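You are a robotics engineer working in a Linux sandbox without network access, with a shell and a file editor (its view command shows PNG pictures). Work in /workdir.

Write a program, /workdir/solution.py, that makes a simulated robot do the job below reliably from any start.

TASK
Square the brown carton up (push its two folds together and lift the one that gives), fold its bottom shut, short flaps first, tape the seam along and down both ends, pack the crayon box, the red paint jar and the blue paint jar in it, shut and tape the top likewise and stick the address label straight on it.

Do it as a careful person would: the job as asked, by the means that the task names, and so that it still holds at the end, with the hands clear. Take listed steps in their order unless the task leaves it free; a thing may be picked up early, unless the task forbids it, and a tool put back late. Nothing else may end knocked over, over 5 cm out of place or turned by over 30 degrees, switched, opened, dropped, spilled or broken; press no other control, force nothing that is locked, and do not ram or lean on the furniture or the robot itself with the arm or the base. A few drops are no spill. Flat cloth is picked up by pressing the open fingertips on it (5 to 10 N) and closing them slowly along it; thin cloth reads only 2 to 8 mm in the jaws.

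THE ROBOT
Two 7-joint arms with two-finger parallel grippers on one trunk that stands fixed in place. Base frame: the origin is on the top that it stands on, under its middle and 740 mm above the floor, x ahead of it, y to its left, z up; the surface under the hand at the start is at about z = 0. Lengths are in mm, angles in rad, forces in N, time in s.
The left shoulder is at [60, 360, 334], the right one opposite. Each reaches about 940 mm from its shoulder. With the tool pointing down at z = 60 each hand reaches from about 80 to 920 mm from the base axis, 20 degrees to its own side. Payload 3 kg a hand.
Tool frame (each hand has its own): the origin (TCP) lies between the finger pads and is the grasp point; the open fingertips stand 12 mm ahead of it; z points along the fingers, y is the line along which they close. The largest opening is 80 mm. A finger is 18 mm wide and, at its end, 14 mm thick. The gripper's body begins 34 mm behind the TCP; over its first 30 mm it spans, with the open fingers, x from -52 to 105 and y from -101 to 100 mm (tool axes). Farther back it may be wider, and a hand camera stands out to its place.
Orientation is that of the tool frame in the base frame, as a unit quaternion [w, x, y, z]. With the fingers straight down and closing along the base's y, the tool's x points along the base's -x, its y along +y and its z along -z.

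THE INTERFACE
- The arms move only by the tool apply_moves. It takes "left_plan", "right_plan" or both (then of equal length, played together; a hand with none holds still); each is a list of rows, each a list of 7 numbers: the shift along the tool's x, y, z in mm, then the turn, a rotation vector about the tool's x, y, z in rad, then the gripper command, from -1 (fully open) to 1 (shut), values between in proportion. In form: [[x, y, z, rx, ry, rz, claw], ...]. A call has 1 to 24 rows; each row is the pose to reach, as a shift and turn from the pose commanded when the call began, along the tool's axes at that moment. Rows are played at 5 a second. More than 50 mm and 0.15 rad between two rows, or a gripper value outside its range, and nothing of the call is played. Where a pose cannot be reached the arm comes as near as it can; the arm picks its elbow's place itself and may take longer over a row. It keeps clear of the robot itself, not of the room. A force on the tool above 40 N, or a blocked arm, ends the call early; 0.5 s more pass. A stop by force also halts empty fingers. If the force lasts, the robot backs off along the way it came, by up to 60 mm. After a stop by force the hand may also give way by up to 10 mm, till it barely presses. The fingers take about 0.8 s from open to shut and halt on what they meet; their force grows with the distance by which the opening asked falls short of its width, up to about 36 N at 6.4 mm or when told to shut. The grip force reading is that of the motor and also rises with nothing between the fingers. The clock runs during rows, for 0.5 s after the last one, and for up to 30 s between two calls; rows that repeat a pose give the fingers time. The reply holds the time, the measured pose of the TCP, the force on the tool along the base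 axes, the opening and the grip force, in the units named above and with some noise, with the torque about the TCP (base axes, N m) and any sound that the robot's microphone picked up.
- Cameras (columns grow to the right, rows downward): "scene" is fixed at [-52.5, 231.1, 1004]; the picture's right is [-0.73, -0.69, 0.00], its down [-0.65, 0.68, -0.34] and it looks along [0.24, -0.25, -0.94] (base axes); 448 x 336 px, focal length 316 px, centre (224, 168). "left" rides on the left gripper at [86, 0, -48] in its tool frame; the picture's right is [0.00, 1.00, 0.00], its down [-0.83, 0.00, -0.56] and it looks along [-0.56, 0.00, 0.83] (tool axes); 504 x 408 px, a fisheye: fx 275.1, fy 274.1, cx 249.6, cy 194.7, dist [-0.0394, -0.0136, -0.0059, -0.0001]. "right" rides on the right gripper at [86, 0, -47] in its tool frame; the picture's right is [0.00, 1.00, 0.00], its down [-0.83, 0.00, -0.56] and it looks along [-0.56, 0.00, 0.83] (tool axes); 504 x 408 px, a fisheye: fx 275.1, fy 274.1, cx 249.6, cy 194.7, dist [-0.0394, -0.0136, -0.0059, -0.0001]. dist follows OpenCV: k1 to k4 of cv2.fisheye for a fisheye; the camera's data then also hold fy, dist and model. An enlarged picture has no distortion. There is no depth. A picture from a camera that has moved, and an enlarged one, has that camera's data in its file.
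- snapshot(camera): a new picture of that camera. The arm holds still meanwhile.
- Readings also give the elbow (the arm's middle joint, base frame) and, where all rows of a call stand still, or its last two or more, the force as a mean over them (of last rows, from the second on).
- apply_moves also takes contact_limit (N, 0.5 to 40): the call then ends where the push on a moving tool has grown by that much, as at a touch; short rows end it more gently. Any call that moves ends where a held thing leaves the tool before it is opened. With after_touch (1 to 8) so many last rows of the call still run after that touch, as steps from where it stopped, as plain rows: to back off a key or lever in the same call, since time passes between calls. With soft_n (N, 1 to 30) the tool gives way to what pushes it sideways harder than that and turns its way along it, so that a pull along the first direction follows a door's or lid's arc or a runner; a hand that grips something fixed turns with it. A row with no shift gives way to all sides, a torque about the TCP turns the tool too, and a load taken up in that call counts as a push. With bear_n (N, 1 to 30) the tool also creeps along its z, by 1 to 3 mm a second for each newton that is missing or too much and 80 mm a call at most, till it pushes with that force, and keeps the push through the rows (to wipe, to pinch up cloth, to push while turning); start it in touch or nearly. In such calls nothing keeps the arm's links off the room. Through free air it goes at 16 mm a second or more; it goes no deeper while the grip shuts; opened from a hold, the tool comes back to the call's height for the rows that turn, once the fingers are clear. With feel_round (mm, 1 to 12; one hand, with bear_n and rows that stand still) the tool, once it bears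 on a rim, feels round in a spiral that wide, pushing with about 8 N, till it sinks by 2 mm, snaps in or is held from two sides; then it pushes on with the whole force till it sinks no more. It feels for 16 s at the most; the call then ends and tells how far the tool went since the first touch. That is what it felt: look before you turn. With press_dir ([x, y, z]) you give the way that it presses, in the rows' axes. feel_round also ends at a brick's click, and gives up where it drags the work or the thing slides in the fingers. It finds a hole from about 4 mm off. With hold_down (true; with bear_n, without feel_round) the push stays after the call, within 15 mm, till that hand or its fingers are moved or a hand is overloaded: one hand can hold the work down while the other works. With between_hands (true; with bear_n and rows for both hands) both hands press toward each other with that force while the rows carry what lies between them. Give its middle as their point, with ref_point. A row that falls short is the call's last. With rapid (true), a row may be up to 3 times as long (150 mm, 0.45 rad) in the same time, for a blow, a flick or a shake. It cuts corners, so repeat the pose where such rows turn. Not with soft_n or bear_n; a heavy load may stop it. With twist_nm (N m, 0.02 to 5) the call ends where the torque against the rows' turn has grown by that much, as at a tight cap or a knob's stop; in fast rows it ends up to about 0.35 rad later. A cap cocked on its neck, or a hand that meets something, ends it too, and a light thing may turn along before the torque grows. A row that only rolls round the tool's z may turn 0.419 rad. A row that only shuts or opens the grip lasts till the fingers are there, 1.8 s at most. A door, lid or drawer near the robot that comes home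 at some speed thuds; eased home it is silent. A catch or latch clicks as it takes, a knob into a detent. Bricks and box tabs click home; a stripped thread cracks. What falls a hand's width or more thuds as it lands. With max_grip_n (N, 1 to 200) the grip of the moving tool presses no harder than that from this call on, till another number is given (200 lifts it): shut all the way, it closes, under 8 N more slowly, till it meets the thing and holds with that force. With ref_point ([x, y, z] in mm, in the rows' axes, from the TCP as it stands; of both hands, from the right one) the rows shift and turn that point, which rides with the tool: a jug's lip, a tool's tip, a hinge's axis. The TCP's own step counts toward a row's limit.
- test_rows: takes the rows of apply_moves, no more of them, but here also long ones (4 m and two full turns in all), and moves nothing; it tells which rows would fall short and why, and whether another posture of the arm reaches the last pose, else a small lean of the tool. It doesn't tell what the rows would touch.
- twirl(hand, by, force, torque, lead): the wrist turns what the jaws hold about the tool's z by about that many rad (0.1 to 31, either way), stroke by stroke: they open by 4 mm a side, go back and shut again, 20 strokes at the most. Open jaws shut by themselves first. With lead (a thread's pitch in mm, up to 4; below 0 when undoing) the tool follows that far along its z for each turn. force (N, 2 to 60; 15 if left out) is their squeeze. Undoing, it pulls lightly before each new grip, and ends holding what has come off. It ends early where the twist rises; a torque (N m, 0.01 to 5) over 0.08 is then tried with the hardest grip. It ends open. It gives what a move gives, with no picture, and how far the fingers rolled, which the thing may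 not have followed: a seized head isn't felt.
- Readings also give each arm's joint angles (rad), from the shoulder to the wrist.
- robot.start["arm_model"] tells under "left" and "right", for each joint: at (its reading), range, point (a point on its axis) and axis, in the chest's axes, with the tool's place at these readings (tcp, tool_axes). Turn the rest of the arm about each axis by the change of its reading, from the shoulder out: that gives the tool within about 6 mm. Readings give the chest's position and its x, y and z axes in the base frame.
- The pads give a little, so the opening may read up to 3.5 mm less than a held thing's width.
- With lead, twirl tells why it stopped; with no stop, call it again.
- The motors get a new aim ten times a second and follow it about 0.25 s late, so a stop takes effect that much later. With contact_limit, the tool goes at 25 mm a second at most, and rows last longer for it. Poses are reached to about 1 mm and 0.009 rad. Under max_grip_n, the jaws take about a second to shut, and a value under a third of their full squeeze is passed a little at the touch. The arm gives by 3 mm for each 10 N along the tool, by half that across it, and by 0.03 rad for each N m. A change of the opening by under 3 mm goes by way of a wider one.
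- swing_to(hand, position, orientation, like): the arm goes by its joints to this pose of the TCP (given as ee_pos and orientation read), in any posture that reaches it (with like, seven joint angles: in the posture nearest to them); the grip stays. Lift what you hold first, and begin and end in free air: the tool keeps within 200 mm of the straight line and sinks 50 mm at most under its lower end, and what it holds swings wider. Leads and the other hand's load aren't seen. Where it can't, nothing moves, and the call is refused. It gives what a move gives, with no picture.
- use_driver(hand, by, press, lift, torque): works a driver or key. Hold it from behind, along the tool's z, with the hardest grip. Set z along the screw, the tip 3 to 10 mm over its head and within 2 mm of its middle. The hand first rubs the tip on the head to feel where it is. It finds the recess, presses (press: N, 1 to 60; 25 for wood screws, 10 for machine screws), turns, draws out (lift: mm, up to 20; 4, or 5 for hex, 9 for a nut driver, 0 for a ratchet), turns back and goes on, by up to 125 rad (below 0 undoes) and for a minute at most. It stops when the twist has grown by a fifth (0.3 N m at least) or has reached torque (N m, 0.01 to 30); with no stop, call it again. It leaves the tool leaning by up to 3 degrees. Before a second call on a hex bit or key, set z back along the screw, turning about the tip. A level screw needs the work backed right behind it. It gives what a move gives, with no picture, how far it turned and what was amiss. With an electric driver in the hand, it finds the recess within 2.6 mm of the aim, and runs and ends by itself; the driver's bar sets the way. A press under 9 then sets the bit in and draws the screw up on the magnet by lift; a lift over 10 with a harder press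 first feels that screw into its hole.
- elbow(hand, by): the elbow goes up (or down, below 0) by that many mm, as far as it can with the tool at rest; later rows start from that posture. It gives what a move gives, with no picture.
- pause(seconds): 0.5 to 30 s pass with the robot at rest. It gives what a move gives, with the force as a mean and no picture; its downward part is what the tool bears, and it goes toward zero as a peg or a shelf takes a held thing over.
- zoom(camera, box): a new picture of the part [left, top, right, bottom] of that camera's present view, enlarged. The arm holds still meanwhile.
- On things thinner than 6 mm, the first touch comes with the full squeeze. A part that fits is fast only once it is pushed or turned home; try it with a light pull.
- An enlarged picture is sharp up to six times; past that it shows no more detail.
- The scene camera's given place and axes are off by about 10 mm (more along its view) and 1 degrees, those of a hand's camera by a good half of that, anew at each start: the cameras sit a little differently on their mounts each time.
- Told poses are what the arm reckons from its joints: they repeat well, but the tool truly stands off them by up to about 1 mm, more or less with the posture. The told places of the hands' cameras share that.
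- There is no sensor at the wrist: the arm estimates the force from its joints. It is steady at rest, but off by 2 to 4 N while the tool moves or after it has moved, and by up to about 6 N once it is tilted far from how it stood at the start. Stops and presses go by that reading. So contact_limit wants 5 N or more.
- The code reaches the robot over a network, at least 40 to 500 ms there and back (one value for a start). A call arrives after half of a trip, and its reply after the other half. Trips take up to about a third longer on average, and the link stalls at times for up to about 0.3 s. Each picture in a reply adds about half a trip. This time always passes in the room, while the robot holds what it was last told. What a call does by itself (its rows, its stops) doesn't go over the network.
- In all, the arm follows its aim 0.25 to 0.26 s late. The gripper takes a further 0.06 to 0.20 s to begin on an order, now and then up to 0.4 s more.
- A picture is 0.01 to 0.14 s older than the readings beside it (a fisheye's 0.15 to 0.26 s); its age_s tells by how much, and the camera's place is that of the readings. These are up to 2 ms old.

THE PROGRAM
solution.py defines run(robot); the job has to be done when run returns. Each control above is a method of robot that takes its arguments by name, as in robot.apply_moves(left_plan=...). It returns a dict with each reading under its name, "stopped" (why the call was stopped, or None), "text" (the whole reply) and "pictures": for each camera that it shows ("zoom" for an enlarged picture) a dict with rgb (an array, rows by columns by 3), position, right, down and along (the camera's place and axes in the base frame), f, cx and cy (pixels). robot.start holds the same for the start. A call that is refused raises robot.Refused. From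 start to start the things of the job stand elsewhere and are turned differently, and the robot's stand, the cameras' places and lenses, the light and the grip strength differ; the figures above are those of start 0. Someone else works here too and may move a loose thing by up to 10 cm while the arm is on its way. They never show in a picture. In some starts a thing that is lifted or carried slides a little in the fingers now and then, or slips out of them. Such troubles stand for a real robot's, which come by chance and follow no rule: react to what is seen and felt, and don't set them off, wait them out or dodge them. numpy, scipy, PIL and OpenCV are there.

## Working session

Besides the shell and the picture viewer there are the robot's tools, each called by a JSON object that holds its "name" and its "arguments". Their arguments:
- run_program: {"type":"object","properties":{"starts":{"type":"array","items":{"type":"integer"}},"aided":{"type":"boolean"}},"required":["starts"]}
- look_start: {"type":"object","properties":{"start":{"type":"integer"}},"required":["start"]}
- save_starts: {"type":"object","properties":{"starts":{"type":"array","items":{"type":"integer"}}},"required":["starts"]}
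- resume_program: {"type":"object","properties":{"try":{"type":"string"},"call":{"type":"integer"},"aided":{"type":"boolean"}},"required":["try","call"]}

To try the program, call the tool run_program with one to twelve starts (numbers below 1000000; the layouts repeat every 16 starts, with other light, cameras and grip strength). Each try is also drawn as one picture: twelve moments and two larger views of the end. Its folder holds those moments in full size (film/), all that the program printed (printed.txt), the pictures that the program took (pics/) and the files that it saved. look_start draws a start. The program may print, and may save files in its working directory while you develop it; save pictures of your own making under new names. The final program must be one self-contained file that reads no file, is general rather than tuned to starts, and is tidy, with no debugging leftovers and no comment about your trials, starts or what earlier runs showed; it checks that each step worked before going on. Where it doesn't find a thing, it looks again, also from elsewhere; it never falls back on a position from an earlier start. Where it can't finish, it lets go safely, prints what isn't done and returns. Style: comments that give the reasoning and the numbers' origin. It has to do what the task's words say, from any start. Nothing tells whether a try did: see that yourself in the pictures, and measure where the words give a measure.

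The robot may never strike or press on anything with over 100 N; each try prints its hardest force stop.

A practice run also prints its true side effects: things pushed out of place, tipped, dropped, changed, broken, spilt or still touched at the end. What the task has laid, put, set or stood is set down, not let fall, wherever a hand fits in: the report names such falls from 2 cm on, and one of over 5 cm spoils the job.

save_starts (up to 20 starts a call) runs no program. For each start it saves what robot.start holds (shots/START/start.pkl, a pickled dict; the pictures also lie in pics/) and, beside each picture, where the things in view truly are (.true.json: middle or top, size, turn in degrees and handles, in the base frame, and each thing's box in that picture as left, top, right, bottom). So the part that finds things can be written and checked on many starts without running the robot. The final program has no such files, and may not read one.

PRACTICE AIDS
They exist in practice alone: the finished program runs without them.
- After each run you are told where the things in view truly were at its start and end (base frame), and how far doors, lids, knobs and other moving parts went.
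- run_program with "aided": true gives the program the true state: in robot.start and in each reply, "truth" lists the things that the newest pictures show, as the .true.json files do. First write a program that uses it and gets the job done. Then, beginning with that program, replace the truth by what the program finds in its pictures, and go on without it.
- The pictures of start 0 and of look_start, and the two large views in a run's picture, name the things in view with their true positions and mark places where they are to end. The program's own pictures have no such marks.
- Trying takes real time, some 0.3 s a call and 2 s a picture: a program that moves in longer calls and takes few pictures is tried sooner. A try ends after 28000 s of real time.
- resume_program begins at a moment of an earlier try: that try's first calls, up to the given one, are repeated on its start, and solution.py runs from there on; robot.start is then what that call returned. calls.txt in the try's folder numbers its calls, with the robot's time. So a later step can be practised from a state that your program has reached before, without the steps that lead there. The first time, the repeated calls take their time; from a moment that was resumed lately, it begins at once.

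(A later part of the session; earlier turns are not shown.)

```bash
cd /workdir && cat src/f_eyes.py src/i_job.py
```

```text
# ------------------------------------------------------------------ looking

# Places within each hand's easy reach, among which to choose one that is bare.
BARE = {"left": list(itertools.product((280, 380, 480), (20, 110, 200))), "right": [(440, -470), (410, -520)]}


def bare_place(hand, things):
    return vec(*max(BARE[hand], key=lambda p: min(thing.distance(vec(*p, 50)) for thing in things)), 0)


def down(heading, lean=0.0):
    """Axes of a tool that points down, its camera toward the heading and its back leaning that way."""
    return turn(Z, heading) @ turn(Y, lean) @ axes(-Z, x=X)


class Eyes(Motion):
    """Finds things with the hand cameras. The scene camera is left aside: it is too coarse for
    this work, and the arms hide much from it."""

    def __init__(self, robot):
        super().__init__(robot)
        self.mount = {h: inv(self.arm[h].T) @ View(robot.start["pictures"][h]).told for h in OTHER}
        self.fix = {h: np.eye(4) for h in OTHER}

    def view(self, hand):
        picture = self.robot.snapshot(camera=hand)["pictures"][hand]
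        palm = Block((-22, -101, -96), (22, 101, -29), self.arm[hand].T)
        return View(picture, self.fix[hand], self.frame + [arm.as_obstacle() for arm in self.arm.values()] + [palm])

    def look(self, hand, eye, target, turns=range(0, 360, 45)):
        """A view of a point from a place, the picture's right toward any of `turns` (degrees);
        given as a list, which is empty if the camera can't get there."""
        cameras = [pose(eye, axes(vec(*target) - eye, x=level(a * DEG))) for a in turns]
        try:
            self.travel(hand, *[[T @ inv(self.mount[hand])] for T in cameras], least=15)
        except Failed:
            log("no look", hand, vec(*eye))  #DEV
            return []
        self.rest()     # pictures are older than the readings, so the arm must have come to rest
        return [self.view(hand)]

    def calibrate(self, hand, stations):
        """Learn how the hand's camera sits from views of the table; gives these views."""
        views = [view for eye, target, a in stations for view in self.look(hand, eye, target, [a])]
        if MOCK: return views  #DEV
        middle = np.mean([target for _, target, _ in stations], 0)
        points = grid(pose(middle), np.arange(-250, 300.0), np.arange(-300, 300.0))
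        shown = {view: view.sees(points[::5, ::5]).repeat(5, 0).repeat(5, 1) for view in views}
        matches = [(a, b, *table_matches(a, b, points, shown[a], shown[b]))
                   for a, b in itertools.combinations(views, 2)]
        self.fix[hand] = mount_error(matches, self.random)
        log("calibrated", hand, self.fix[hand][:3, 3], rotvec(self.fix[hand][:3, :3]) / DEG, [len(m[2]) for m in matches])  #DEV
        for view in views:
            view.T = view.told @ self.fix[hand]
        return views

    def others(self, thing):
        return [other for other in self.things if other is not thing]

    def match(self, thing, views, reach, spin):
        """The best pose for a thing within `reach` mm and `spin` degrees of its own, and its support."""
        spin *= DEG * (abs(thing.T[2, 2]) < 0.9 or isinstance(thing.marked[0], Block))      # else it is round
        if MOCK: views = []  #DEV
        return dev_spot(self, thing, views, reach, spin, *fit(thing, views, self.others(thing), reach, spin))  #DEV
        return fit(thing, views, self.others(thing), reach, spin)

    def spot(self, thing, views, *ranges, guesses=None):
        """Look for a thing in ever wider ranges (reach, spin) till it shows clearly, and update its
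        pose. A chance likeness just where the thing was expected is rare, so that counts for more."""
        expected, found = thing.T, []
        for guess, (reach, spin) in itertools.product(guesses or [expected], ranges):
            thing.T = guess
            T, support = self.match(thing, views, reach, spin)
            found.append((support * (4 / 3 if gap(T, expected)[0] < 12 else 1), T))
            if found[-1][0] > 0.9:
                break
        best = max(support for support, _ in found)
        support, T = next(f for f in found if f[0] >= 0.94 * best)      # of near equals, the likelier
        thing.T = T if support >= thing.enough else expected
        return support >= thing.enough

    def search(self, thing, hands, reach=240, spin=90):
        """Look for a thing from one side after another. One that may have fallen can lie any way
        round and on top of another, which it takes two views to tell."""
        middle, views, loose = thing.middle(), [], isinstance(thing, Loose)
        for bearing, hand in itertools.product((150, 210, 90, 270, 0, 180), hands):
            eye = vec(*middle[:2], 330 + middle[2] / 2) + 130 * level(bearing * DEG)
            eye[0] = np.clip(eye[0], 260, 520)      # where the hands have room
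            if self.arm[OTHER[hand]].as_obstacle().distance(eye) < 200:
                self.park(OTHER[hand])
            new = self.look(hand, eye, middle)
            views = views[-1:] + new
            if new and len(views) > loose:
                if self.spot(thing, views, (reach, 180 if loose else spin), guesses=thing.guesses()):
                    return
        raise Failed(f"the {thing.name} was not found")

    def find(self, thing, hands=tuple(OTHER)):
        """Update a thing's pose; tells whether the hands could stay where they were for that."""
        views = [self.view(hand) for hand in hands]
        if self.spot(thing, views, (16, 6), (130, 45)):
            return True
        self.search(thing, hands)
        return False

    def approach(self, thing, paths, **how):
        """Bring one hand or both to the start of their work on a thing. paths(T) gives each hand's
        choice of paths for the thing at T. The thing may be moved while the arms are on their way,
        so it is looked at on arrival. Gives each hand's path, fitted to what was seen."""
        how.setdefault("skip", [thing])
        hidden = False      # whether it proved to be in its place, though it didn't show from there
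        for _ in range(5):
            planned, choices = thing.T, paths(thing.T)
            try:
                if len(choices) == 2:
                    chosen = self.travel_both(choices, **how)
                else:
                    chosen = {hand: self.travel(hand, *choices[hand], **how) for hand in choices}
            except Bumped:      # perhaps into the thing itself, so see where it is before the next try
                for hand in choices:
                    self.rise(hand)
                self.search(thing, list(choices))
                raise
            stayed = hidden or self.find(thing, list(chosen))
            off, askew = gap(planned, thing.T)
            if stayed and off < 12 and askew < 5 * DEG:
                return {hand: paths(thing.T)[hand][number] for hand, number in chosen.items()}
            hidden = not stayed and off < 12
        raise Failed(f"the {thing.name} was never where the hands came to it")

    def reach_for(self, thing, hand, paths, **how):
        return self.approach(thing, lambda T: {hand: paths(T)}, **how)[hand]

    # -------------------------------------------------------------- after a mishap

    def lower(self, hand):
        """Lower what the hand holds till it rests, let go, and draw the fingers away."""
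        arm = self.arm[hand]
        self.touch(hand, -Z * arm.aim[2, 3])
        self.let_go(hand, min(arm.width + 24, 80), arm.T @ inv(arm.held_at))
        self.follow(**{hand: [arm.aim @ pose(-Z * 60)]}, speed=40)

    def set_down(self, hand, tilted=UPRIGHT):
        """Put down what the hand holds, with these axes and on bare table if it can get there."""
        arm, place = self.arm[hand], bare_place(hand, self.things)
        for yaw in (-30, 0, -60, -100, 45, -140, 90, 135, 180):     # best first, for the tape gun
            G = arm.held.lying(turn(Z, yaw * DEG) @ tilted, place) @ arm.held_at
            try:
                self.travel(hand, [moved(G, Z * 70), moved(G, Z * 30)], least=5)
                break
            except Failed:
                if not arm.held:
                    raise
        self.lower(hand)

    def drag_out(self, thing, hand):
        """Where the open hand has no room, draw a thing 110 mm into the open under the shut fingertips."""
        above, others = thing.middle() + 100 * Z, self.others(thing) + self.frame + self.room
        top = above - Z * min(thing.entry(above, -Z[None])[0] - 15, 100)
        ways = [110 * level(a * DEG) for a in range(0, 360, 30)]
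        way = max(ways, key=lambda w: min(other.distance(top + w) for other in others))
        tools = [placed(down(a * DEG, lean * DEG), (0, 0, TIP), top) for a in range(0, 360, 45) for lean in (0, 35)]
        paths = [[T @ pose(-Z * 90), T, moved(T, way)] for T in tools]
        log("drag", top, way)  #DEV
        self.grip(hand, 0)
        self.move(hand, paths[self.travel(hand, *paths, skip=[thing])][1], speed=60)
        if self.touch(hand, -Z * 35):
            self.follow(**{hand: [self.arm[hand].aim]}, dwell=4, bear_n=15)
            self.follow(**{hand: [moved(self.arm[hand].aim, way)]}, speed=40, bear_n=15)
        self.rise(hand)
        self.search(thing, [hand])

    def put_right(self, thing, hand):
        """Take a fallen thing as it lies and set it down on bare table, tipped toward its proper side."""
        rest = thing.rest()
        self.park(OTHER[hand])
        self.grip(hand, rest.width + 28)

        def paths(T):
            """To the grips at which the hand points down and stays off the thing and the table."""
            ends = [thing.lying(R, (0, 0, 0)) for R in (rest.turned, tilted)]
            for side, lean in itertools.product((1, -1), (-45, -30, -20, 0, 20, 30, 45)):
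                G = pose(rest.pinch, turn(rest.across, lean * DEG) @ axes(-rest.turned[2], y=side * rest.across))
                centres = at(G, HAND_BALLS[:, :3])
                room = [at(end, centres)[:, 2] for end in ends] + [thing.distance(at(thing.T, centres))]
                if (room > HAND_BALLS[:, 3]).all() and all((end @ G)[2, 2] < -0.35 for end in ends):
                    yield [T @ G @ pose(-Z * 90), T @ G]

        how = {"skip": [thing], "fingers": False, "least": -20}
        for tilted in (rest.tilted, rest.turned):       # untipped, it is only brought within better reach
            if self.choices(hand, paths(thing.T), **how):
                break
        else:
            return self.drag_out(thing, hand)
        log("put right", thing.name, [r is rest for r in thing.rests].index(True), tilted is rest.tilted)  #DEV
        path = self.reach_for(thing, hand, lambda T: list(paths(T)), **how)
        if thing.rest() is rest:
            self.fallen = thing, [hand]     # if the jaws miss it, it lies otherwise than it seemed to
            self.move(hand, *path, speed=25, contact_limit=12)
            self.take(hand, thing, rest.width, np.insert(thing.rims()[::3], 3, 10, axis=1))
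            self.fallen = None
            self.follow(**{hand: [moved(path[-1], Z * 60)]}, speed=60)
            self.set_down(hand, tilted)
            self.search(thing, [hand], 120)

    def fetch(self, thing, hand, opening, paths, **how):
        """Like reach_for, for a thing that may have fallen so that it can't be taken as it lies."""
        for _ in range(4):
            if thing.upright():
                with contextlib.suppress(Failed):
                    self.grip(hand, opening)
                    path = self.reach_for(thing, hand, paths, **how)
                    if thing.upright():
                        return path
            self.put_right(thing, hand)
        raise Failed(f"the {thing.name} would not lie so that it can be taken")

    def insist(self, action, *arguments, tries=10):
        """Repeat an action that fails. Each action begins from whatever state it finds."""
        for tries_left in reversed(range(tries)):
            try:
                if self.fallen:
                    self.search(*self.fallen)
                    self.fallen = None
                return action(*arguments)
            except Failed as why:
                log("FAILED", why, " > ".join(f.name for f in traceback.extract_tb(sys.exc_info()[2])[1:]))  #DEV
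                if not tries_left:
                    self.fallen = None
                    raise
                print(f"Trying again, as {why}.")
                for hand in ("right", "left"):
                    self.rise(hand)


# ------------------------------------------------------------------ packing, the label, and the whole job

# Where the cameras first look from, at what, and how they are turned. The views overlap and are
# turned differently, as calibrate needs.
STATIONS = {"left": [((380, 230, 360), (300, 150, 0), 90), ((330, 120, 420), (380, -40, 0), 200),
                     ((280, 20, 380), (240, 0, 0), 150), ((295, 210, 345), (150, 140, 0), 60)],
            "right": [((300, -250, 400), (180, -260, 0), 90), ((320, -430, 420), (380, -330, 0), 20),
                      ((330, -560, 380), (200, -500, 0), 120), ((380, -600, 380), (330, -560, 0), 170)]}
LEAFLET_ASIDE = flat_pose(515, -835, -90 * DEG)     # the table is bare at its far right
FLOOR = 8.0                                         # of the carton: two layers of card

# How an item is held and stowed. The hand is too long for the carton, so it goes in rolled toward
# one end and leaning over one side, and stands the item on its lower edge. The short flaps will
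# sweep through both ends of the carton: the low box may lie there, the jars must keep to the middle.
#   width, height: the item's; pinch: where the fingertips come, in the item's frame;
#   turns: how the hand may stand to it; slot: its middle's pose in the carton just before it is let go.
Stowage = collections.namedtuple("Stowage", "width height pinch turns slot")
BOX_STOWAGE = Stowage(52, 22, (0, 30, 9), (0, 180), pose((-35, 3, 36), turn(Y, 22 * DEG) @ turn(X, 10 * DEG)))
JAR_STOWAGES = [Stowage(48, 40, (0, 3, 23), range(0, 360, 45),
                        pose((15, 29 * side, 39.5), turn(Z, (90 - 61 * side) * DEG) @ turn(Y, -12 * side * DEG)))
                for side in (1, -1)]

LABEL_BALLS = np.array([(x, y, -2, 12) for x in (-35, 0, 35) for y in (-22, 0, 22)], float)
PINCH = -33.0       # the fingertips' x on the label: the less of its glue they touch, the better
# Ways of the pinched point, as x and z from the label's middle. When the label is laid, its free
# end meets the carton first; then it bends down flat as the hand sinks.
PEEL = [(-75, 60), (-55, 0), (PINCH, 0), (-31, 15), (-22, 40), (-5, 70), (20, 110)]
LAY = [(-10, 95), (-10, 62), (-20, 50), (-25.5, 40), (-29, 30), (-30.5, 24)]
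WITHDRAW = [(-39, 30), (-65, 34), (-105, 70)]


def label_grip(swing):
    """The tool on the label: one finger above, one below, turned by `swing` degrees in its plane."""
    return placed(turn(Z, swing * DEG) @ axes(X, x=Y), (0, 0, TIP), PINCH * X)


def label_tilt(pitch, x=PINCH, z=0.0):
    """The label tipped down by `pitch` degrees about its pinched point, with that point at x, z.
    The wrist can't point level, so the label is always held tipped."""
    return placed(turn(Y, pitch * DEG), PINCH * X, (x, 0, z))


class Job(TapeWork):

    def __init__(self, robot):
        super().__init__(robot)
        self.leaflet, self.board, self.label = leaflet(), goods_board(), label()
        self.feeder = Thing("label feeder", [], [FEEDER])
        self.items = dict(zip([crayon_box(), jar("red paint jar", RED), jar("blue paint jar", BLUE)],
                              [BOX_STOWAGE] + JAR_STOWAGES))
        self.leaflet_home = None

    def survey(self):
        """Calibrate both hand cameras and find everything, each thing in its part of the table.
        Till then the arms stay above the height of whatever may stand there."""
        self.things = []
        self.unseen = [Block((430, -450, 0), (722, 110, 275)), Block((-100, -700, 0), (722, 400, 130))]
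        self.follow(**{h: [moved(arm.aim, Z * max(0, 350 - arm.aim[2, 3]))] for h, arm in self.arm.items()})
        views = {hand: self.calibrate(hand, STATIONS[hand]) for hand in ("right", "left")}

        def locate(thing, hands, x, y, z, yaw, reach, spin):
            thing.T = flat_pose(x, y, yaw * DEG, z)
            if not self.spot(thing, [view for hand in hands for view in views[hand]], (reach, spin)):
                self.search(thing, hands, reach + 60, min(spin + 30, 90))
            self.things.append(thing)

        locate(self.leaflet, ["right", "left"], 510, -165, 0, -90, 150, 30)
        locate(self.carton, ["right", "left"], 150, -200, 0, -90, 180, 50)
        locate(self.gun, ["right"], 170, -540, 0, 10, 160, 60)
        locate(self.label, ["left"], 30, 160, 75, 0, 110, 50)
        for item in self.items:
            locate(item, ["left"], 310, 120, BOARD_TOP, 0, 230, 90)
        locate(self.board, ["left"], *np.mean([item.T[:2, 3] for item in self.items], 0), 0, 0, 80, 90)
        self.feeder.T = self.label.T
        self.things.append(self.feeder)
        self.unseen = []
        self.park("left")

    # -------------------------------------------------------------- the leaflet

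    def move_leaflet(self, goal):
        """Pinch the leaflet's upper edge and carry it just above the table. On its way in, the hand
        first stops in front of that edge, to see the face."""
        def way_in(camera):
            edge, R = LEAFLET_FACE @ pose((0, 1, 293)), turn(Y, -35 * camera * DEG) @ axes(-Z, x=camera * X)
            return [edge @ pose(R=turn(X, a * DEG) @ R) @ pose(-Z * d) for a, d in ((45, 110), (12, 45), (0, 0))]

        def lifting(T, way):
            return [T @ P for P in way] + [moved(T @ way[-1], Z * 4)]

        def paths(T):
            return [lifting(T, way_in(camera)) + lifting(goal, way_in(camera))[::-1] for camera in (1, -1)]

        self.grip("right", 50)
        path = self.reach_for(self.leaflet, "right", paths, least=-8)
        if self.leaflet_home is None:
            self.leaflet_home = self.leaflet.T
        self.move("right", *path[1:3], speed=90)
        self.take("right", self.leaflet, 3.5)
        self.follow(right=path[3:-2])
        short = self.arm["right"].aim @ inv(path[-3])       # of the goal, if the arm was stopped
        self.let_go("right", 50, short @ goal)
        self.move("right", *[short @ P for P in path[-2:]])
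        self.find(self.leaflet, ["right"])
        off, askew = gap(self.leaflet.T, goal)
        if off > 25 or askew > 12 * DEG:
            raise Failed("the leaflet did not stay where it was put")

    def return_leaflet(self):
        self.park("left")
        self.move_leaflet(self.leaflet_home)

    def clear_place(self):
        """Take the carton toward the robot, off the leaflet's place and off its way there."""
        lane = [leaflet(T) for T in densify([LEAFLET_ASIDE, self.leaflet_home], 60, 1)]
        self.things += lane
        places = [min((flat_pose(x, y, a * DEG) for x in range(340, 229, -10)), key=lambda T: self.crowding([T]))
                  for y in (-130, -160, -100, -190, -70) for a in (100, 115)]
        del self.things[-len(lane):]
        outline = self.carton.rims()
        places = [T for T in places if all(passing.distance(at(T, outline)).min() > 10 for passing in lane)]
        self.carry(self.best_place(places, self.carton.marked, lambda T: [(self.carton.T, T)]))

    # -------------------------------------------------------------- packing

    def at_carton(self, thing):
        """Whether the thing lies in or on the carton."""
        return (np.abs(at(inv(self.carton.T), thing.T[:3, 3])[:2]) < (HALF_LONG - 20, HALF_WIDE - 20)).all()

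    def pack(self, item):
        how = self.items[item]
        grip = placed(turn(X, 22 * DEG) @ axes(-Z, x=Y), (0, 0, TIP), how.pinch)
        balls = np.array([(0, y, 26, 26) for y in (-how.pinch[1], how.pinch[1])], float)

        def stowing(T):
            end = T @ how.slot @ pose(-Z * how.height / 2) @ grip
            return [[moved(end, Z * 150), moved(end, Z * 60), end]]

        def picking(T):
            """An item may have fallen next to the carton, so the hand keeps off that as well as it can."""
            grips = [T @ pose(R=turn(Z, a * DEG)) @ grip for a in how.turns]
            room = [(self.carton.distance(at(G, HAND_BALLS[:, :3])) - HAND_BALLS[:, 3]).min() for G in grips]
            return [[moved(G, Z * 90), G, moved(G, Z * 70)] + stowing(self.carton.T)[0]
                    for G, spare in zip(grips, room) if spare > min(0, max(room) - 15)]

        if self.arm["left"].held:
            self.travel("left", *stowing(self.carton.T), skip=[self.carton], least=-8)
        elif not self.at_carton(item):
            path = self.fetch(item, "left", 72, picking, skip=[item, self.board, self.carton], least=-3)
            self.move("left", *path[:2], speed=80)
            self.take("left", item, how.width, balls)
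            self.move("left", path[2], speed=100)
            self.move("left", moved(between(path[2], path[3], 0.4), Z * 0.6 * (path[3] - path[2])[2, 3]), path[3])
        if self.arm["left"].held:
            if not self.find(self.carton, ["left"]):
                self.travel("left", *stowing(self.carton.T), skip=[self.carton], least=-8)
            dev_held(self, "left")  #DEV
            above, inside, end = stowing(self.carton.T)[0]
            self.move("left", above, inside)
            self.touch("left", -Z * 66, speed=20)
            resting = self.carton.T @ how.slot
            self.let_go("left", how.width + 8, flat_pose(*resting[:2, 3], yaw_of(resting), FLOOR))
            self.move("left", self.arm["left"].aim @ pose(-Z * 15), above, speed=80)   # out from under a lid's rim
            self.find(item, ["left"])
        log("item at", at(inv(self.carton.T), item.T[:3, 3]))  #DEV
        if not self.at_carton(item):
            raise Failed(f"the {item.name} is not in the carton")
        self.things.remove(item)

    # -------------------------------------------------------------- the label

    def label_place(self):
        """On the long flap nearer to the robot, along the seam."""
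        return self.top() @ flat_pose(0, HALF_WIDE / 2, np.pi)

    def over_label(self, x, z, y=0):
        """The right tool, with the edge of its fingertips at this point of the label's place."""
        return self.label_place() @ placed(down(0, 25 * DEG), (9, 0, TIP), (x, y, z))

    def peel_label(self):
        """Pinch the end that overhangs the feeder, and draw it up and over."""
        holds = list(itertools.product((38, 44), (25, 10, -10)))

        def paths(T):
            return [[T @ label_tilt(pitch, *p) @ label_grip(swing) for p in PEEL] for pitch, swing in holds]

        self.grip("left", 24)
        self.park("right")
        path = self.reach_for(self.label, "left", paths, skip=[self.label, self.feeder])
        grip = label_grip(holds[np.argmin([gap(other[0], path[0])[1] for other in paths(self.label.T)])][1])
        self.move("left", *path[:3], speed=50)
        self.follow(left=[(moved(path[2], Z * 3), 0)], speed=5, dwell=5)    # the end bends up in the jaws
        for T in path[3:]:      # a call for each, since the robot may stop as the label settles in the jaws
            self.follow(left=[T], speed=40)
        log("take label", self.arm["left"].width, self.match(self.label, [self.view("left")], 16, 6)[1])  #DEV
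        if MOCK: self.arm["left"].width = 0.3  #DEV
        if self.arm["left"].width < 0.15 and self.spot(self.label, [self.view("left")], (16, 6)):
            raise Failed("the label stayed on the feeder")
        self.hold("left", self.label, grip, LABEL_BALLS)

    def lay_label(self):
        """The left hand lays the label down, and lets go while the right one holds it there."""
        arm = self.arm["left"]

        def poses(steps):
            return [self.label_place() @ label_tilt(45, *p) @ arm.held_at for p in steps]

        self.travel("left", poses([(-60, 130)] + LAY), load=NO_LOAD, least=-5, fingers=False)
        self.grip("right", 80)
        self.reach_for(self.carton, "right", lambda T: [[self.over_label(*p) for p in ((105, 170), (30, 30), (30, 0))]],
                       least=-5)
        self.move("left", *poses(LAY[:1]))
        # The right camera faces the label, and sees whether it has turned in the jaws.
        view, hanging = self.view("right"), label()
        view.robot, hanging.T = [], arm.T @ inv(arm.held_at) @ label_tilt(4)    # it droops that much
        seen, support = fit(hanging, [view], [], 10, 15 * DEG, hanging.T[:3, :3])
        log("hanging", support, (inv(hanging.T) @ seen)[:3, 3], yaw_of(inv(hanging.T) @ seen) / DEG); dev_dump("hang", (hanging, view, seen))  #DEV
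        if support > 0.4:
            arm.held_at = about(PINCH * X, Z, -yaw_of(inv(hanging.T) @ seen)) @ arm.held_at
        for T in poses(LAY):
            self.follow(left=[T], speed=30)
        self.move("right", (self.over_label(90, 80), 24), self.over_label(30, 30), self.over_label(30, 6), speed=80)
        self.follow(right=[self.over_label(30, -3)], speed=20)
        self.let_go("left", 12, self.label_place())
        self.things.remove(self.label)
        self.move("left", *poses(WITHDRAW[:2]), speed=20)
        self.move("left", *poses(WITHDRAW[2:]))
        self.move("right", self.over_label(30, 15))

    def place_label(self):
        if self.at_carton(self.label):
            return
        if not self.arm["left"].held:
            self.peel_label()
        self.lay_label()

    def press_label(self):
        """Press the label on all over, and see that it lies straight."""
        self.park("left")
        self.grip("right", 24)
        for x in (38, 12, -14, -40):
            self.move("right", *[self.over_label(x, z, y) for y in (-8, 8) for z in (8, 2, -3, 8)], speed=50)
        self.move("right", (self.over_label(50, 80), 80))
        if not self.spot(self.label, [self.view("right")], (30, 20)):
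            raise Failed("the label is not seen on the carton")
        log("label", gap(self.label.T, self.label_place())[0], gap(self.label.T, self.label_place())[1] / DEG)  #DEV
        if gap(self.label.T, self.label_place())[1] > 6 * DEG:
            raise Failed("the label sticks askew")

    # -------------------------------------------------------------- the order of the work

    def stages(self):
        """What there is to do, as steps of a name, an action and its arguments. Within a stage, each
        step needs the ones before it; the later stages need only the first."""
        return [[("find the things", self.survey),
                 ("move the leaflet aside", self.move_leaflet, LEAFLET_ASIDE),
                 ("square the carton", self.square),
                 ("stand it bottom up", self.bring_to_taping),
                 ("fold the bottom shut", self.shut_flaps, 156, 3),
                 ("tape the bottom", self.tape),
                 ("turn the carton over", self.turn_over),
                 ("spread the top flaps", self.spread_flaps),
                 *[(f"pack the {item.name}", self.pack, item) for item in self.items],
                 ("fold the top shut", self.shut_flaps, 160, 15),
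                 ("bring the carton to the taping place", self.bring_to_taping),
                 ("tape the top", self.tape)],
                [("put the tape gun back", self.return_gun)],
                [("lay the label on", self.place_label),
                 ("press the label on", self.press_label)],
                [("take the carton off the leaflet's place", self.clear_place),
                 ("put the leaflet back", self.return_leaflet)]]

    def steps(self): return [step for stage in self.stages() for step in stage]  #DEV
    def work(self, steps):
        """Do the steps in turn till one fails for good; gives those that are left undone."""
        for number, (name, *action) in enumerate(steps):
            try:
                dev_step(self, name)  #DEV
                self.insist(*action)
            except Exception as why:    # whatever it is, the hands must still let go safely
                if not isinstance(why, Failed): log("CRASH", traceback.format_exc()[-700:])  #DEV
                print(f"Could not {name}: {why}.")
                self.clear_hands()
                return steps[number:]
        return []

    def clear_hands(self):
        for hand, arm in self.arm.items():
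            with contextlib.suppress(Failed):
                if arm.held:
                    self.set_down(hand)
            with contextlib.suppress(Failed):
                self.rise(hand)
                self.park(hand)


def run(robot):
    job = Job(robot)
    sealing, *finishing = job.stages()
    undone = job.work(sealing)
    sealed = not undone
    for steps in finishing:
        undone += job.work(steps) if sealed else steps
    job.clear_hands()
    if undone:
        print(f"Not done: {'; '.join(step[0] for step in undone)}.")
    else:
        print("The carton is packed, taped and labelled.")
```

```bash
cd /workdir && cat src/g_carton.py
```

```text
# ------------------------------------------------------------------ work on the carton
# The places are those at which both arms can do a step within their joints' ranges. At the last
# two the carton stands with its seam (its x) toward the left hand.

SQUARING_PLACE = flat_pose(478, -250, -90 * DEG)
TAPING_PLACE = flat_pose(457, -146, 104 * DEG)
PACKING_PLACE = flat_pose(443, -226, 108 * DEG)
END = {"left": 1, "right": -1}      # each hand's end of the seam
LOWER_CREASE = vec(30, 0, 4)        # of the flat carton, between its long and its short lower wall


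def squaring_grip(angle, squeeze):
    """Both tools, in the flat carton's frame, when it has opened by `angle` degrees and each hand
    aims `squeeze` mm beyond its fold. The short wall that gives turns about its lower crease; from
    72 degrees on it stays and the other fold rises, or the carton would topple.
    A flat finger would lock the two layers together, so each hand leans and meets its fold with
    the fingertips' edge alone, at the crease's height."""
    wall = np.interp(angle, [0, 40, 80], [0, 40, 72])
    left = LOWER_CREASE + turn(Y, (angle - wall) * DEG) @ vec(-200, 0, 0)
    right = LOWER_CREASE + turn(Y, -wall * DEG) @ vec(140, 0, 0)
    inward = unit(right - left) * squeeze
    opened = np.interp(angle, [8, 30], [0, 1])      # then the tips lie outside and under the creases
    left_lean = np.interp(angle, [40, 80], [10, 24])
    right_lean = np.interp(angle, [8, 40, 80, 140], [18, 0, 0, 48])
    return {"left": placed(down(np.pi, left_lean * DEG), (-9, 0, TIP), left + inward + opened * vec(-3, 0, -1)),
            "right": placed(down(np.pi, -right_lean * DEG), (9, 0, TIP), right - inward + opened * vec(3, 0, -4))}


def flap_paths(hand, kind, first, last):
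    """Ways for a fingertip to push a flap from one angle to another (degrees), from the middle of
    the walls. Fingers cling to card, so the tip rolls on the flap at a fixed distance from the
    crease. Short flaps are pushed with one finger of the open hand, which can reach into the
    carton; long ones with the shut hand, leaning toward its own end to leave room for the other."""
    way, long = np.sign(last - first), kind == "long"
    radius, roll = ((60, 6) if way > 0 else (52, 0)) if long else ((48, 20) if way > 0 else (52, 20))
    crease = pose(R=turn(Z, (1 - END[hand] + long) * np.pi / 2)) @ pose(HINGE[kind])
    paths = []
    for camera in (1, -1):
        R = turn(Y, roll * DEG) @ turn(X, long * 21 * DEG) @ axes(-Z, x=camera * Y)
        R = R if long else turn(Z, -camera * 15 * DEG) @ R
        inner = -np.sign(R[0, 1])
        corners = np.array([(x, inner * y, TIP) for x in (-9, 9) for y in ((-14, 14) if long else (40, 54))]) @ R.T
        flank = R @ vec(0, 0.32 * inner * (way if long else way > 0), -1)    # a finger's back tapers
        flank /= norm(flank[::2])
        path, before, r = [], None, radius
        for a in np.linspace(first, last, 1 + round(abs(last - first) / 8)) * DEG:
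            along, facing = vec(-np.sin(a), 0, np.cos(a)), way * vec(np.cos(a), 0, np.sin(a))
            corner = corners[np.argmin(corners @ facing)]
            if flank @ facing > 0:      # the tip lies on the flap, else the flap's edge on the finger
                r += 0 if before is None else along @ (corner - before)
                touch = r * along
            else:
                touch = FLAP * along - (FLAP - r) * flank
            p, before = touch + 2 * facing - corner, corner
            p[1] = -20 * long - corners[:, 1].mean()
            path.append(crease @ pose(p, R))
        paths.append(path)
    return paths


class CartonWork(Eyes):
    """Squares the carton, turns it and folds its flaps."""

    def __init__(self, robot):
        super().__init__(robot)
        self.carton = Carton(quarters=1, walls=2)       # flat, x toward the fold that gives

    def match(self, thing, views, reach, spin):
        """Till the flaps lock them, the carton's walls give at every touch: fit their angle too."""
        if thing is self.carton and 45 < thing.shape["walls"] < 90:
            if MOCK: views = []  #DEV
            angles = range(65, 90, 3)
            supports = [fit(thing.variant(walls=a), views, self.others(thing), reach, spin * DEG)[1] for a in angles]
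            if max(supports) >= 0.5:
                thing.reshape(walls=angles[np.convolve(supports, (1, 3, 1), "same").argmax()])
            log("walls", thing.shape["walls"])  #DEV
        return super().match(thing, views, reach, spin)

    def search(self, thing, hands, reach=240, spin=90):
        """What falls next to the carton may have knocked it aside."""
        if isinstance(thing, Loose) and self.fallen and self.carton.distance(thing.middle()) < 150:
            super().search(self.carton, hands, 150, 30)
        super().search(thing, hands, reach, spin)

    def crowding(self, poses, shapes=None):
        """By how much the carton at these poses comes closer than 15 mm to the other things."""
        points = [p for shape in shapes or self.carton.marked for p, _ in shape.edges(12)]
        others = self.others(self.carton) + self.frame[:3]
        return sum(max(0, 15 - min(other.distance(at(T, points)).min() for other in others)) for T in poses)

    # -------------------------------------------------------------- squaring

    def draw_out(self):
        """Slide the flat carton to where both hands reach its folds, under two pressed fingertips."""
        def lane(T):
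            goals = [moved(SQUARING_PLACE, Y * d) for d in (0, 15, -15, 30, -30, 45)]
            lanes = [[T, moved(G, X * part * (T[0, 3] - G[0, 3])), G] for G in goals for part in (0, 0.3, 0.6, 0.85)]
            return min(lanes, key=lambda way: self.crowding(densify(way, 20, 0.1)))

        def paths(T):
            presses = [pose((-110, y, 9 + TIP), down(a * DEG)) for y, a in ((45, 90), (60, 135), (60, 45))]
            return [[moved(T @ P, Z * 110)] + [moved(W @ P, Z * 10) for W in lane(T)] for P in presses]

        for _ in range(4):
            self.grip("left", 80)
            path = self.reach_for(self.carton, "left", paths, fingers=False)
            goal = lane(self.carton.T)[-1]
            off, askew = gap(self.carton.T, goal)
            if off < 25 and askew < 13 * DEG:
                return
            self.move("left", path[1])
            if self.touch("left", -Z * 22):
                self.follow(left=[self.arm["left"].aim], dwell=4, bear_n=10)
                sunk = Z * (self.arm["left"].aim - path[1])[2, 3]
                self.follow(left=[moved(T, sunk) for T in path[2:]], speed=90, spin=0.4, bear_n=10)
                self.carton.T = goal
            self.shift("left", Z * 110)
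        raise Failed("the flat carton would not slide to the place for squaring")

    def open_carton(self, left_lift, right_lift):
        """Push the folds together and lift the one that gives; tells whether the carton opened.
        The lifts (mm) vary where the fingertips meet the folds."""
        def apart(T, hand, mm, up):
            return moved(T @ squaring_grip(2, -mm)[hand], Z * up)

        def paths(T):
            return {h: [[apart(T, h, 8, 110), apart(T, h, 8, 2)]
                        + [T @ squaring_grip(a, 0)[h] for a in (40, 80, 110, 136)]] for h in OTHER}

        def lead(*stages, speed=50, **limit):
            """Take both hands through stages, each an angle and a squeeze."""
            steps = [s for a, b in zip(stages, stages[1:]) for s in np.linspace(a, b, 4)[1:]]
            grips = {h: [moved(T @ squaring_grip(*s)[h], Z * lift[h]) for s in steps] for h in OTHER}
            return self.follow(speed=speed, **grips, **limit)

        for hand in OTHER:
            self.grip(hand, 50)
        self.approach(self.carton, paths, fingers=False, least=-5)
        T, lift = self.carton.T, {"left": left_lift, "right": right_lift}
        # The edges must meet the creases within a millimetre, so each hand feels for the table.
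        self.move_both(left=[apart(T, "left", 8, 4)], right=[apart(T, "right", 8, 1.5)], speed=70)
        for hand, arm in self.arm.items():
            if not self.touch(hand, -Z * 12, speed=3):
                raise Failed("the table was not felt beside the carton")
            lift[hand] += np.clip(at(arm.T, [(9, 0, TIP), (-9, 0, TIP)])[:, 2].min(), -2, 2)
            log("table", hand, at(arm.T, [(9, 0, TIP), (-9, 0, TIP)])[:, 2].min(), arm.force)  #DEV
        lead((2, -8), (2, -8), (2, -3), speed=20)
        for arm in self.arm.values():
            arm.aim = moved(arm.aim, Z * (arm.T - arm.aim)[2, 3])
        stopped = lead((2, -3), (2, 12))
        log("edges", at(inv(T) @ self.arm["left"].T, (-9, 0, TIP)), at(inv(T) @ self.arm["right"].T, (9, 0, TIP)), self.arm["left"].force - self.arm["right"].force)  #DEV
        stopped = stopped or lead((2, 12), (8, 12), (14, 10), (20, 8), (28, 6))
        # Opened by 28 degrees the folds are 330 mm apart; lifted as one plank they stay 340.
        span = norm(at(self.arm["left"].T, (-9, 0, TIP)) - at(self.arm["right"].T, (9, 0, TIP)))
        log("span", span, self.arm["left"].force - self.arm["right"].force)  #DEV
        if MOCK: span = 330  #DEV
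        if stopped or not 326 < span < 335:
            self.follow(right=[apart(T, "right", 4, 2)], left=[apart(T, "left", 4, 2)], speed=40)
            self.move_both(**{h: [apart(T, h, 12, 4), apart(T, h, 12, 110)] for h in OTHER})
            return False
        # The creases spring back by about 55 degrees, so they are bent on to their stop at 135.
        stopped = lead((28, 6), (40, 6), (60, 3), (80, 2), (110, 2), (128, 2))
        if not stopped:
            lead((128, 2), (136, 2), speed=10, contact_limit=8)
            self.rest(30)
        if stopped or lead((130, 2), (120, 0), (100, -1), (89, -1)):
            raise Failed("the carton stuck while it was squared")
        # It now leans on the left hand, which lowers it gently: a fall would knock it askew again.
        self.carton.T = T @ flat_pose(-54, 0, np.pi)
        self.carton.reshape(quarters=-1, walls=81)      # the short flaps will press it wholly square
        along, holding = T[:3, 0], self.arm["left"].aim
        edge, crease = at(holding, (-9, 0, TIP)), at(T, LOWER_CREASE)
        lowered = [moved(holding, at(about(crease, T[:3, 1], -a * DEG), edge) - edge) for a in (5, 10, 14.5)]
        self.shift("right", along * 50, speed=40)
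        self.move("left", *lowered, moved(lowered[-1], -along * 25), speed=25)
        self.move_both(**{h: [moved(self.arm[h].aim, -END[h] * along * 25 + Z * 30)] for h in OTHER})
        return True

    def square(self):
        if self.carton.shape["walls"] > 45:
            return
        for lifts in ((-0.2, 0), (0.3, 0.5), (-0.2, -0.8), (-0.6, 0.8), (0.6, 0), (0, 1.5)):
            self.draw_out()
            if self.open_carton(*lifts):
                return
        raise Failed("the carton would not open")

    # -------------------------------------------------------------- carrying and turning

    def lifting_paths(self, T, goal, rolled_height=None, leans=(35, 22)):
        """Ways for the hands to press the end walls between their open fingers and take the carton
        from T to the goal; given the height of its middle afterward, with a quarter turn about the
        seam. The hands then begin leaning against that turn and end leaning with it. Walls that
        are askew are pressed square on the way. A path has 13 poses: two on the way in, the hold,
        seven in the air, the hold at the goal, and two on the way out."""
        A = T @ pose(Z * self.carton.height)
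        if rolled_height is None:
            B, lifted = goal @ pose(Z * self.carton.height), self.carton.height + 8
            holds = [(lean, 0, vec(0, 0, 10)) for lean in leans]
        else:
            B, lifted = goal @ pose(Z * rolled_height, turn(X, np.pi / 2)), 152     # flap tips swing at 140
            # Off the walls' middle, where the hands would else come too near the table.
            spot = {ON_FLAPS: vec(0, 0, 20), HALF_WIDE: vec(0, 0, 0), SHUT: vec(0, 15, 15)}[rolled_height]
            holds = [(lean, back, spot) for lean, back in ((41, 39), (42, 46), (45, 55))]
        way = [between(A, B, s) for s in np.linspace(0, 1, 7)]
        way = [A] + [moved(K, Z * (lifted - K[2, 3])) for K in way] + [B]
        askew = (self.carton.shape["walls"] - 90) * DEG * np.interp(range(len(way)), (1, 5), (1, 0))

        def path(end, lean, back, spot):
            tool = placed(turn(X, -back * DEG) @ down((1 - end) * np.pi / 2, lean * DEG), (-9, 0, TIP), spot)

            def off_wall(mm, slant=0.0):
                return pose(end * (HALF_LONG + mm) * X, turn(Y if self.carton.shape["quarters"] else Z, slant)) @ tool

            pressing = [K @ off_wall(-4.5, slant) for K, slant in zip(way, askew)]      # about 10 N
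            return [A @ off_wall(mm, askew[0]) for mm in (45, 9)] + pressing + [B @ off_wall(mm) for mm in (4, 45)]

        return {hand: [path(END[hand], *hold) for hold in holds] for hand in OTHER}

    def fetch_back(self, shapes):
        """The carton has slipped out from between the hands, and may have tumbled into any of these
        shapes, up to 200 mm to either side. The arms keep above all that room till it is found;
        then they take it back to where they could turn it."""
        origin, (left, right) = self.carton.T, (arm.T[:3, 3] for arm in self.arm.values())
        self.carton.T = T = flat_pose(*(left + right)[:2] / 2, np.arctan2(*(left - right)[1::-1]))
        for hand in OTHER:
            self.rise(hand)
        self.unseen = [Block((-140, -280, 0), (140, 280, 2 * ON_FLAPS), T)]
        views = [view for hand, end in END.items()
                 for view in self.look(hand, at(T, (end * 220, 60, 450)), at(T, Z * 100))]
        self.unseen = []
        fits = [fit(self.carton.variant(**shape), views, self.others(self.carton), 200, 30 * DEG) for shape in shapes]
        best = np.argmax([support for _, support in fits])
        log("fallen carton", len(views), [s for _, s in fits])  #DEV
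        self.carton.reshape(**shapes[best])
        self.carton.T = fits[best][0]
        self.find(self.carton)
        if best == 0 and gap(self.carton.T, origin)[0] > 40:
            self.carry(origin)

    def carry(self, goal, rolled_height=None):
        """Take the carton to the goal between the hands, and feel on the way that it is still there."""
        def lead(steps, closer, **how):
            """Go through these steps, each hand so many mm closer to the other; gives their squeeze."""
            apart = unit((np.array(paths["left"]) - paths["right"])[:, :3, 3])
            nearer = {h: [moved(paths[h][k], -END[h] * closer * apart[k]) for k in steps] for h in OTHER}
            self.move_both(**nearer, **how)
            log("squeeze", steps[-1], closer, (self.arm["left"].force - self.arm["right"].force) @ apart[steps[-1]] / 2)  #DEV
            if MOCK: return 10 * (steps[-1] > 1)  #DEV
            return (self.arm["left"].force - self.arm["right"].force) @ apart[steps[-1]] / 2

        after = self.carton.rolled() if rolled_height else self.carton
        for hand in OTHER:
            self.grip(hand, 60)
        for closer in (0, 1.5, 3, 4.5):
            paths = self.approach(self.carton, lambda T: self.lifting_paths(T, goal, rolled_height))
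            idle = lead([1], 0)
            if lead([2], closer, speed=25) - idle > 5.5:
                break
            lead([1, 0], 0, speed=40)       # the walls may have given way, so they are looked at anew
        else:
            raise Failed("the hands did not get hold of the carton")
        for steps in ([3], [4, 5, 6], [7, 8, 9]):       # up, halfway, over the goal
            try:
                squeeze = lead(steps, closer, speed=90, spin=0.5) - idle
            except Failed:      # back the way they came, so as not to let it fall
                here = np.argmin([gap(P, self.arm["left"].T) @ vec(1, 200) for P in paths["left"][:10]])
                lead(range(max(here, 2), 1, -1), closer, speed=50, spin=0.4)
                lead([0], 0)
                raise
            if squeeze < 3.5:       # the reading drifts by that much, so feel once more from closer
                closer += 3
                if lead(steps[-1:], closer, speed=25) - idle < 3.5:
                    lead(steps[-1:], -50)
                    self.fetch_back([self.carton.shape, after.shape])
                    raise Failed("the carton slipped out of the hands")
        lead([10], closer, speed=55)
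        self.carton.T = goal
        self.carton.reshape(**after.shape)
        lead([11, 12], 0, speed=55)

    def best_place(self, places, shapes, carries):
        """The first of the places at which these shapes are clear of the other things and the
        carries(place) leave the arms 6 mm to spare; else the one that comes nearest to that."""
        rated = []
        for place in places:
            spare = 6 - self.crowding([place], shapes)
            for carry, hand in itertools.product(carries(place), OTHER):
                if spare > max((r[0] for r in rated), default=-99):
                    ways = self.choices(hand, self.lifting_paths(*carry)[hand], -99, skip=[self.carton], other=False)
                    spare = min(spare, ways[0].margin if ways else -99)
            rated.append((spare, place))
            log("place", place[:2, 3], yaw_of(place) / DEG, spare)  #DEV
            if spare == 6:
                break
        return max(rated, key=lambda r: r[0])[1]

    def bring_to_taping(self):
        """Stand the carton at the taping place, with a quarter turn if it lies on its side. Walls
        that are askew will turn back by half of that when the short flaps press them square."""
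        height = ON_FLAPS if self.carton.shape["quarters"] else None
        place = TAPING_PLACE @ flat_pose(0, 0, min(90 - self.carton.shape["walls"], 12) / 2 * DEG)
        places = [moved(place, vec(x, y, 0)) for x, y in ((0, 0), (-8, 0), (-5, -18), (12, -15), (22, -25))]
        self.carry(self.best_place(places, Carton().marked, lambda T: [(self.carton.T, T, height)]), height)

    def turn_over(self):
        """Two quarter turns, or what is left of them, to a place with room for the spread flaps."""
        def rolls(place):
            if self.carton.shape["lower"]:
                return [(self.carton.T, place, SHUT if self.carton.shape["quarters"] else None)]
            halfway = between(self.carton.T, place, 0.9)
            return [(self.carton.T, halfway, HALF_WIDE), (halfway, place, SHUT)]

        places = [moved(PACKING_PLACE, vec(x, y, 0)) for x, y in ((0, 0), (10, -15), (10, -45), (10, -80), (-18, 10))]
        for _, goal, height in rolls(self.best_place(places, Carton(lower=90, short=-130, long=-100).marked, rolls)):
            self.carry(goal, height)

    # -------------------------------------------------------------- flaps

    def fold(self, kind, last, stays, hold=0, **limit):
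        """Push both flaps of a kind toward the angle `last` and hold them there for some seconds,
        after which they spring back to about `stays`. Tells whether they went far enough for that."""
        way = np.sign(last - self.carton.shape[kind])
        first = self.carton.shape[kind] - 14 * way

        def with_way_in(path, beside):
            """The finger comes down well outside a flap that leans outward, and then goes under it."""
            return [moved(path[0], beside + Z * 80), moved(path[0], beside)] + path

        def paths(T):
            C, outward = T @ pose(Z * self.carton.height), (8 * Y if kind == "long" else 16 * X) * (first < -30)
            return {h: [[C @ P for P in with_way_in(path, END[h] * outward)]
                        for path in flap_paths(h, kind, first, last)] for h in OTHER}

        for hand in OTHER:
            self.grip(hand, 0 if kind == "long" else 80)
        chosen = self.approach(self.carton, paths, least=-8)
        self.move_both(**{h: chosen[h][:3] for h in OTHER}, speed=80)
        arcs = {h: chosen[h][2:] for h in OTHER}
        stopped = self.follow(**{h: arcs[h][1:] for h in OTHER}, speed=50, **limit)
        angles = np.linspace(first, last, len(arcs["left"]))
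        here = np.argmin([gap(P, self.arm["left"].aim)[0] for P in arcs["left"]])
        log("fold", kind, last, stopped, angles[here], self.arm["left"].force, self.arm["right"].force); dev_state(self)  #DEV
        creased = (angles[here] - stays) * way > 30
        if creased and hold:
            self.rest(30 if stopped else hold)
        # Back along the same arc till the flaps have let go of the fingers, then up.
        free = np.abs(angles - (stays - 35 * way)).argmin() if creased else 0
        self.move_both(**{h: arcs[h][free:here + 1][::-1] + [moved(arcs[h][free], Z * 80)] for h in OTHER}, speed=90)
        if creased:
            self.carton.reshape(walls=90, **{kind: stays})
        return creased

    def spread_flaps(self):
        """Fold the top flaps outward: upright, they would keep the hand from reaching the floor."""
        for kind, last, stays in (("short", -152, -77), ("long", -118, -51)):
            if self.carton.shape[kind] != stays and not self.fold(kind, last, stays):
                raise Failed("the top flaps would not fold outward")
        self.park("right")

    def short_flaps_lie(self):
        """A flap that lies over the opening is three times as bright as the gap beside it or more."""
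        lid, steps = self.carton.T @ pose(Z * (self.carton.height + HINGE["short"][2] + 2)), []
        for view, end in itertools.product([self.view(hand) for hand in OTHER], END.values()):
            eye, light = view.T[:3, 3], []
            for xs in (np.arange(50, 76, 5), np.arange(-12, 13, 5)):
                p = grid(lid, end * xs, np.arange(-50, 51, 10))
                shown = view.sees(p) & (self.carton.entry(eye, unit(p - eye)) > norm(p - eye) - 3)
                light.append(view.colour(p, view.logarithms())[shown, 0])
            if min(map(len, light)) > 10:
                steps.append(np.median(light[0]) - np.median(light[1]))
        log("lie", steps)  #DEV
        if MOCK: return True  #DEV
        return all(step > 0.55 for step in steps)

    def shut_flaps(self, depth, hold):
        """The short flaps are creased far into the carton, so that they spring back to level and
        no further; if one stands any higher, the long flaps catch on its edge."""
        for _ in range(4):
            before = self.carton.shape["short"]
            if not self.fold("short", depth, 90, hold, contact_limit=30):
                continue
            if not self.short_flaps_lie():
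                self.carton.reshape(short=max(min(before, 0) - 20, -95))
            elif self.fold("long", 94, 47, 12, contact_limit=18):
                return
            else:
                self.carton.reshape(short=75, long=max(self.carton.shape["long"], -20))
                depth, hold = min(depth + 6, 164), 30
        raise Failed("the flaps would not fold shut")
```

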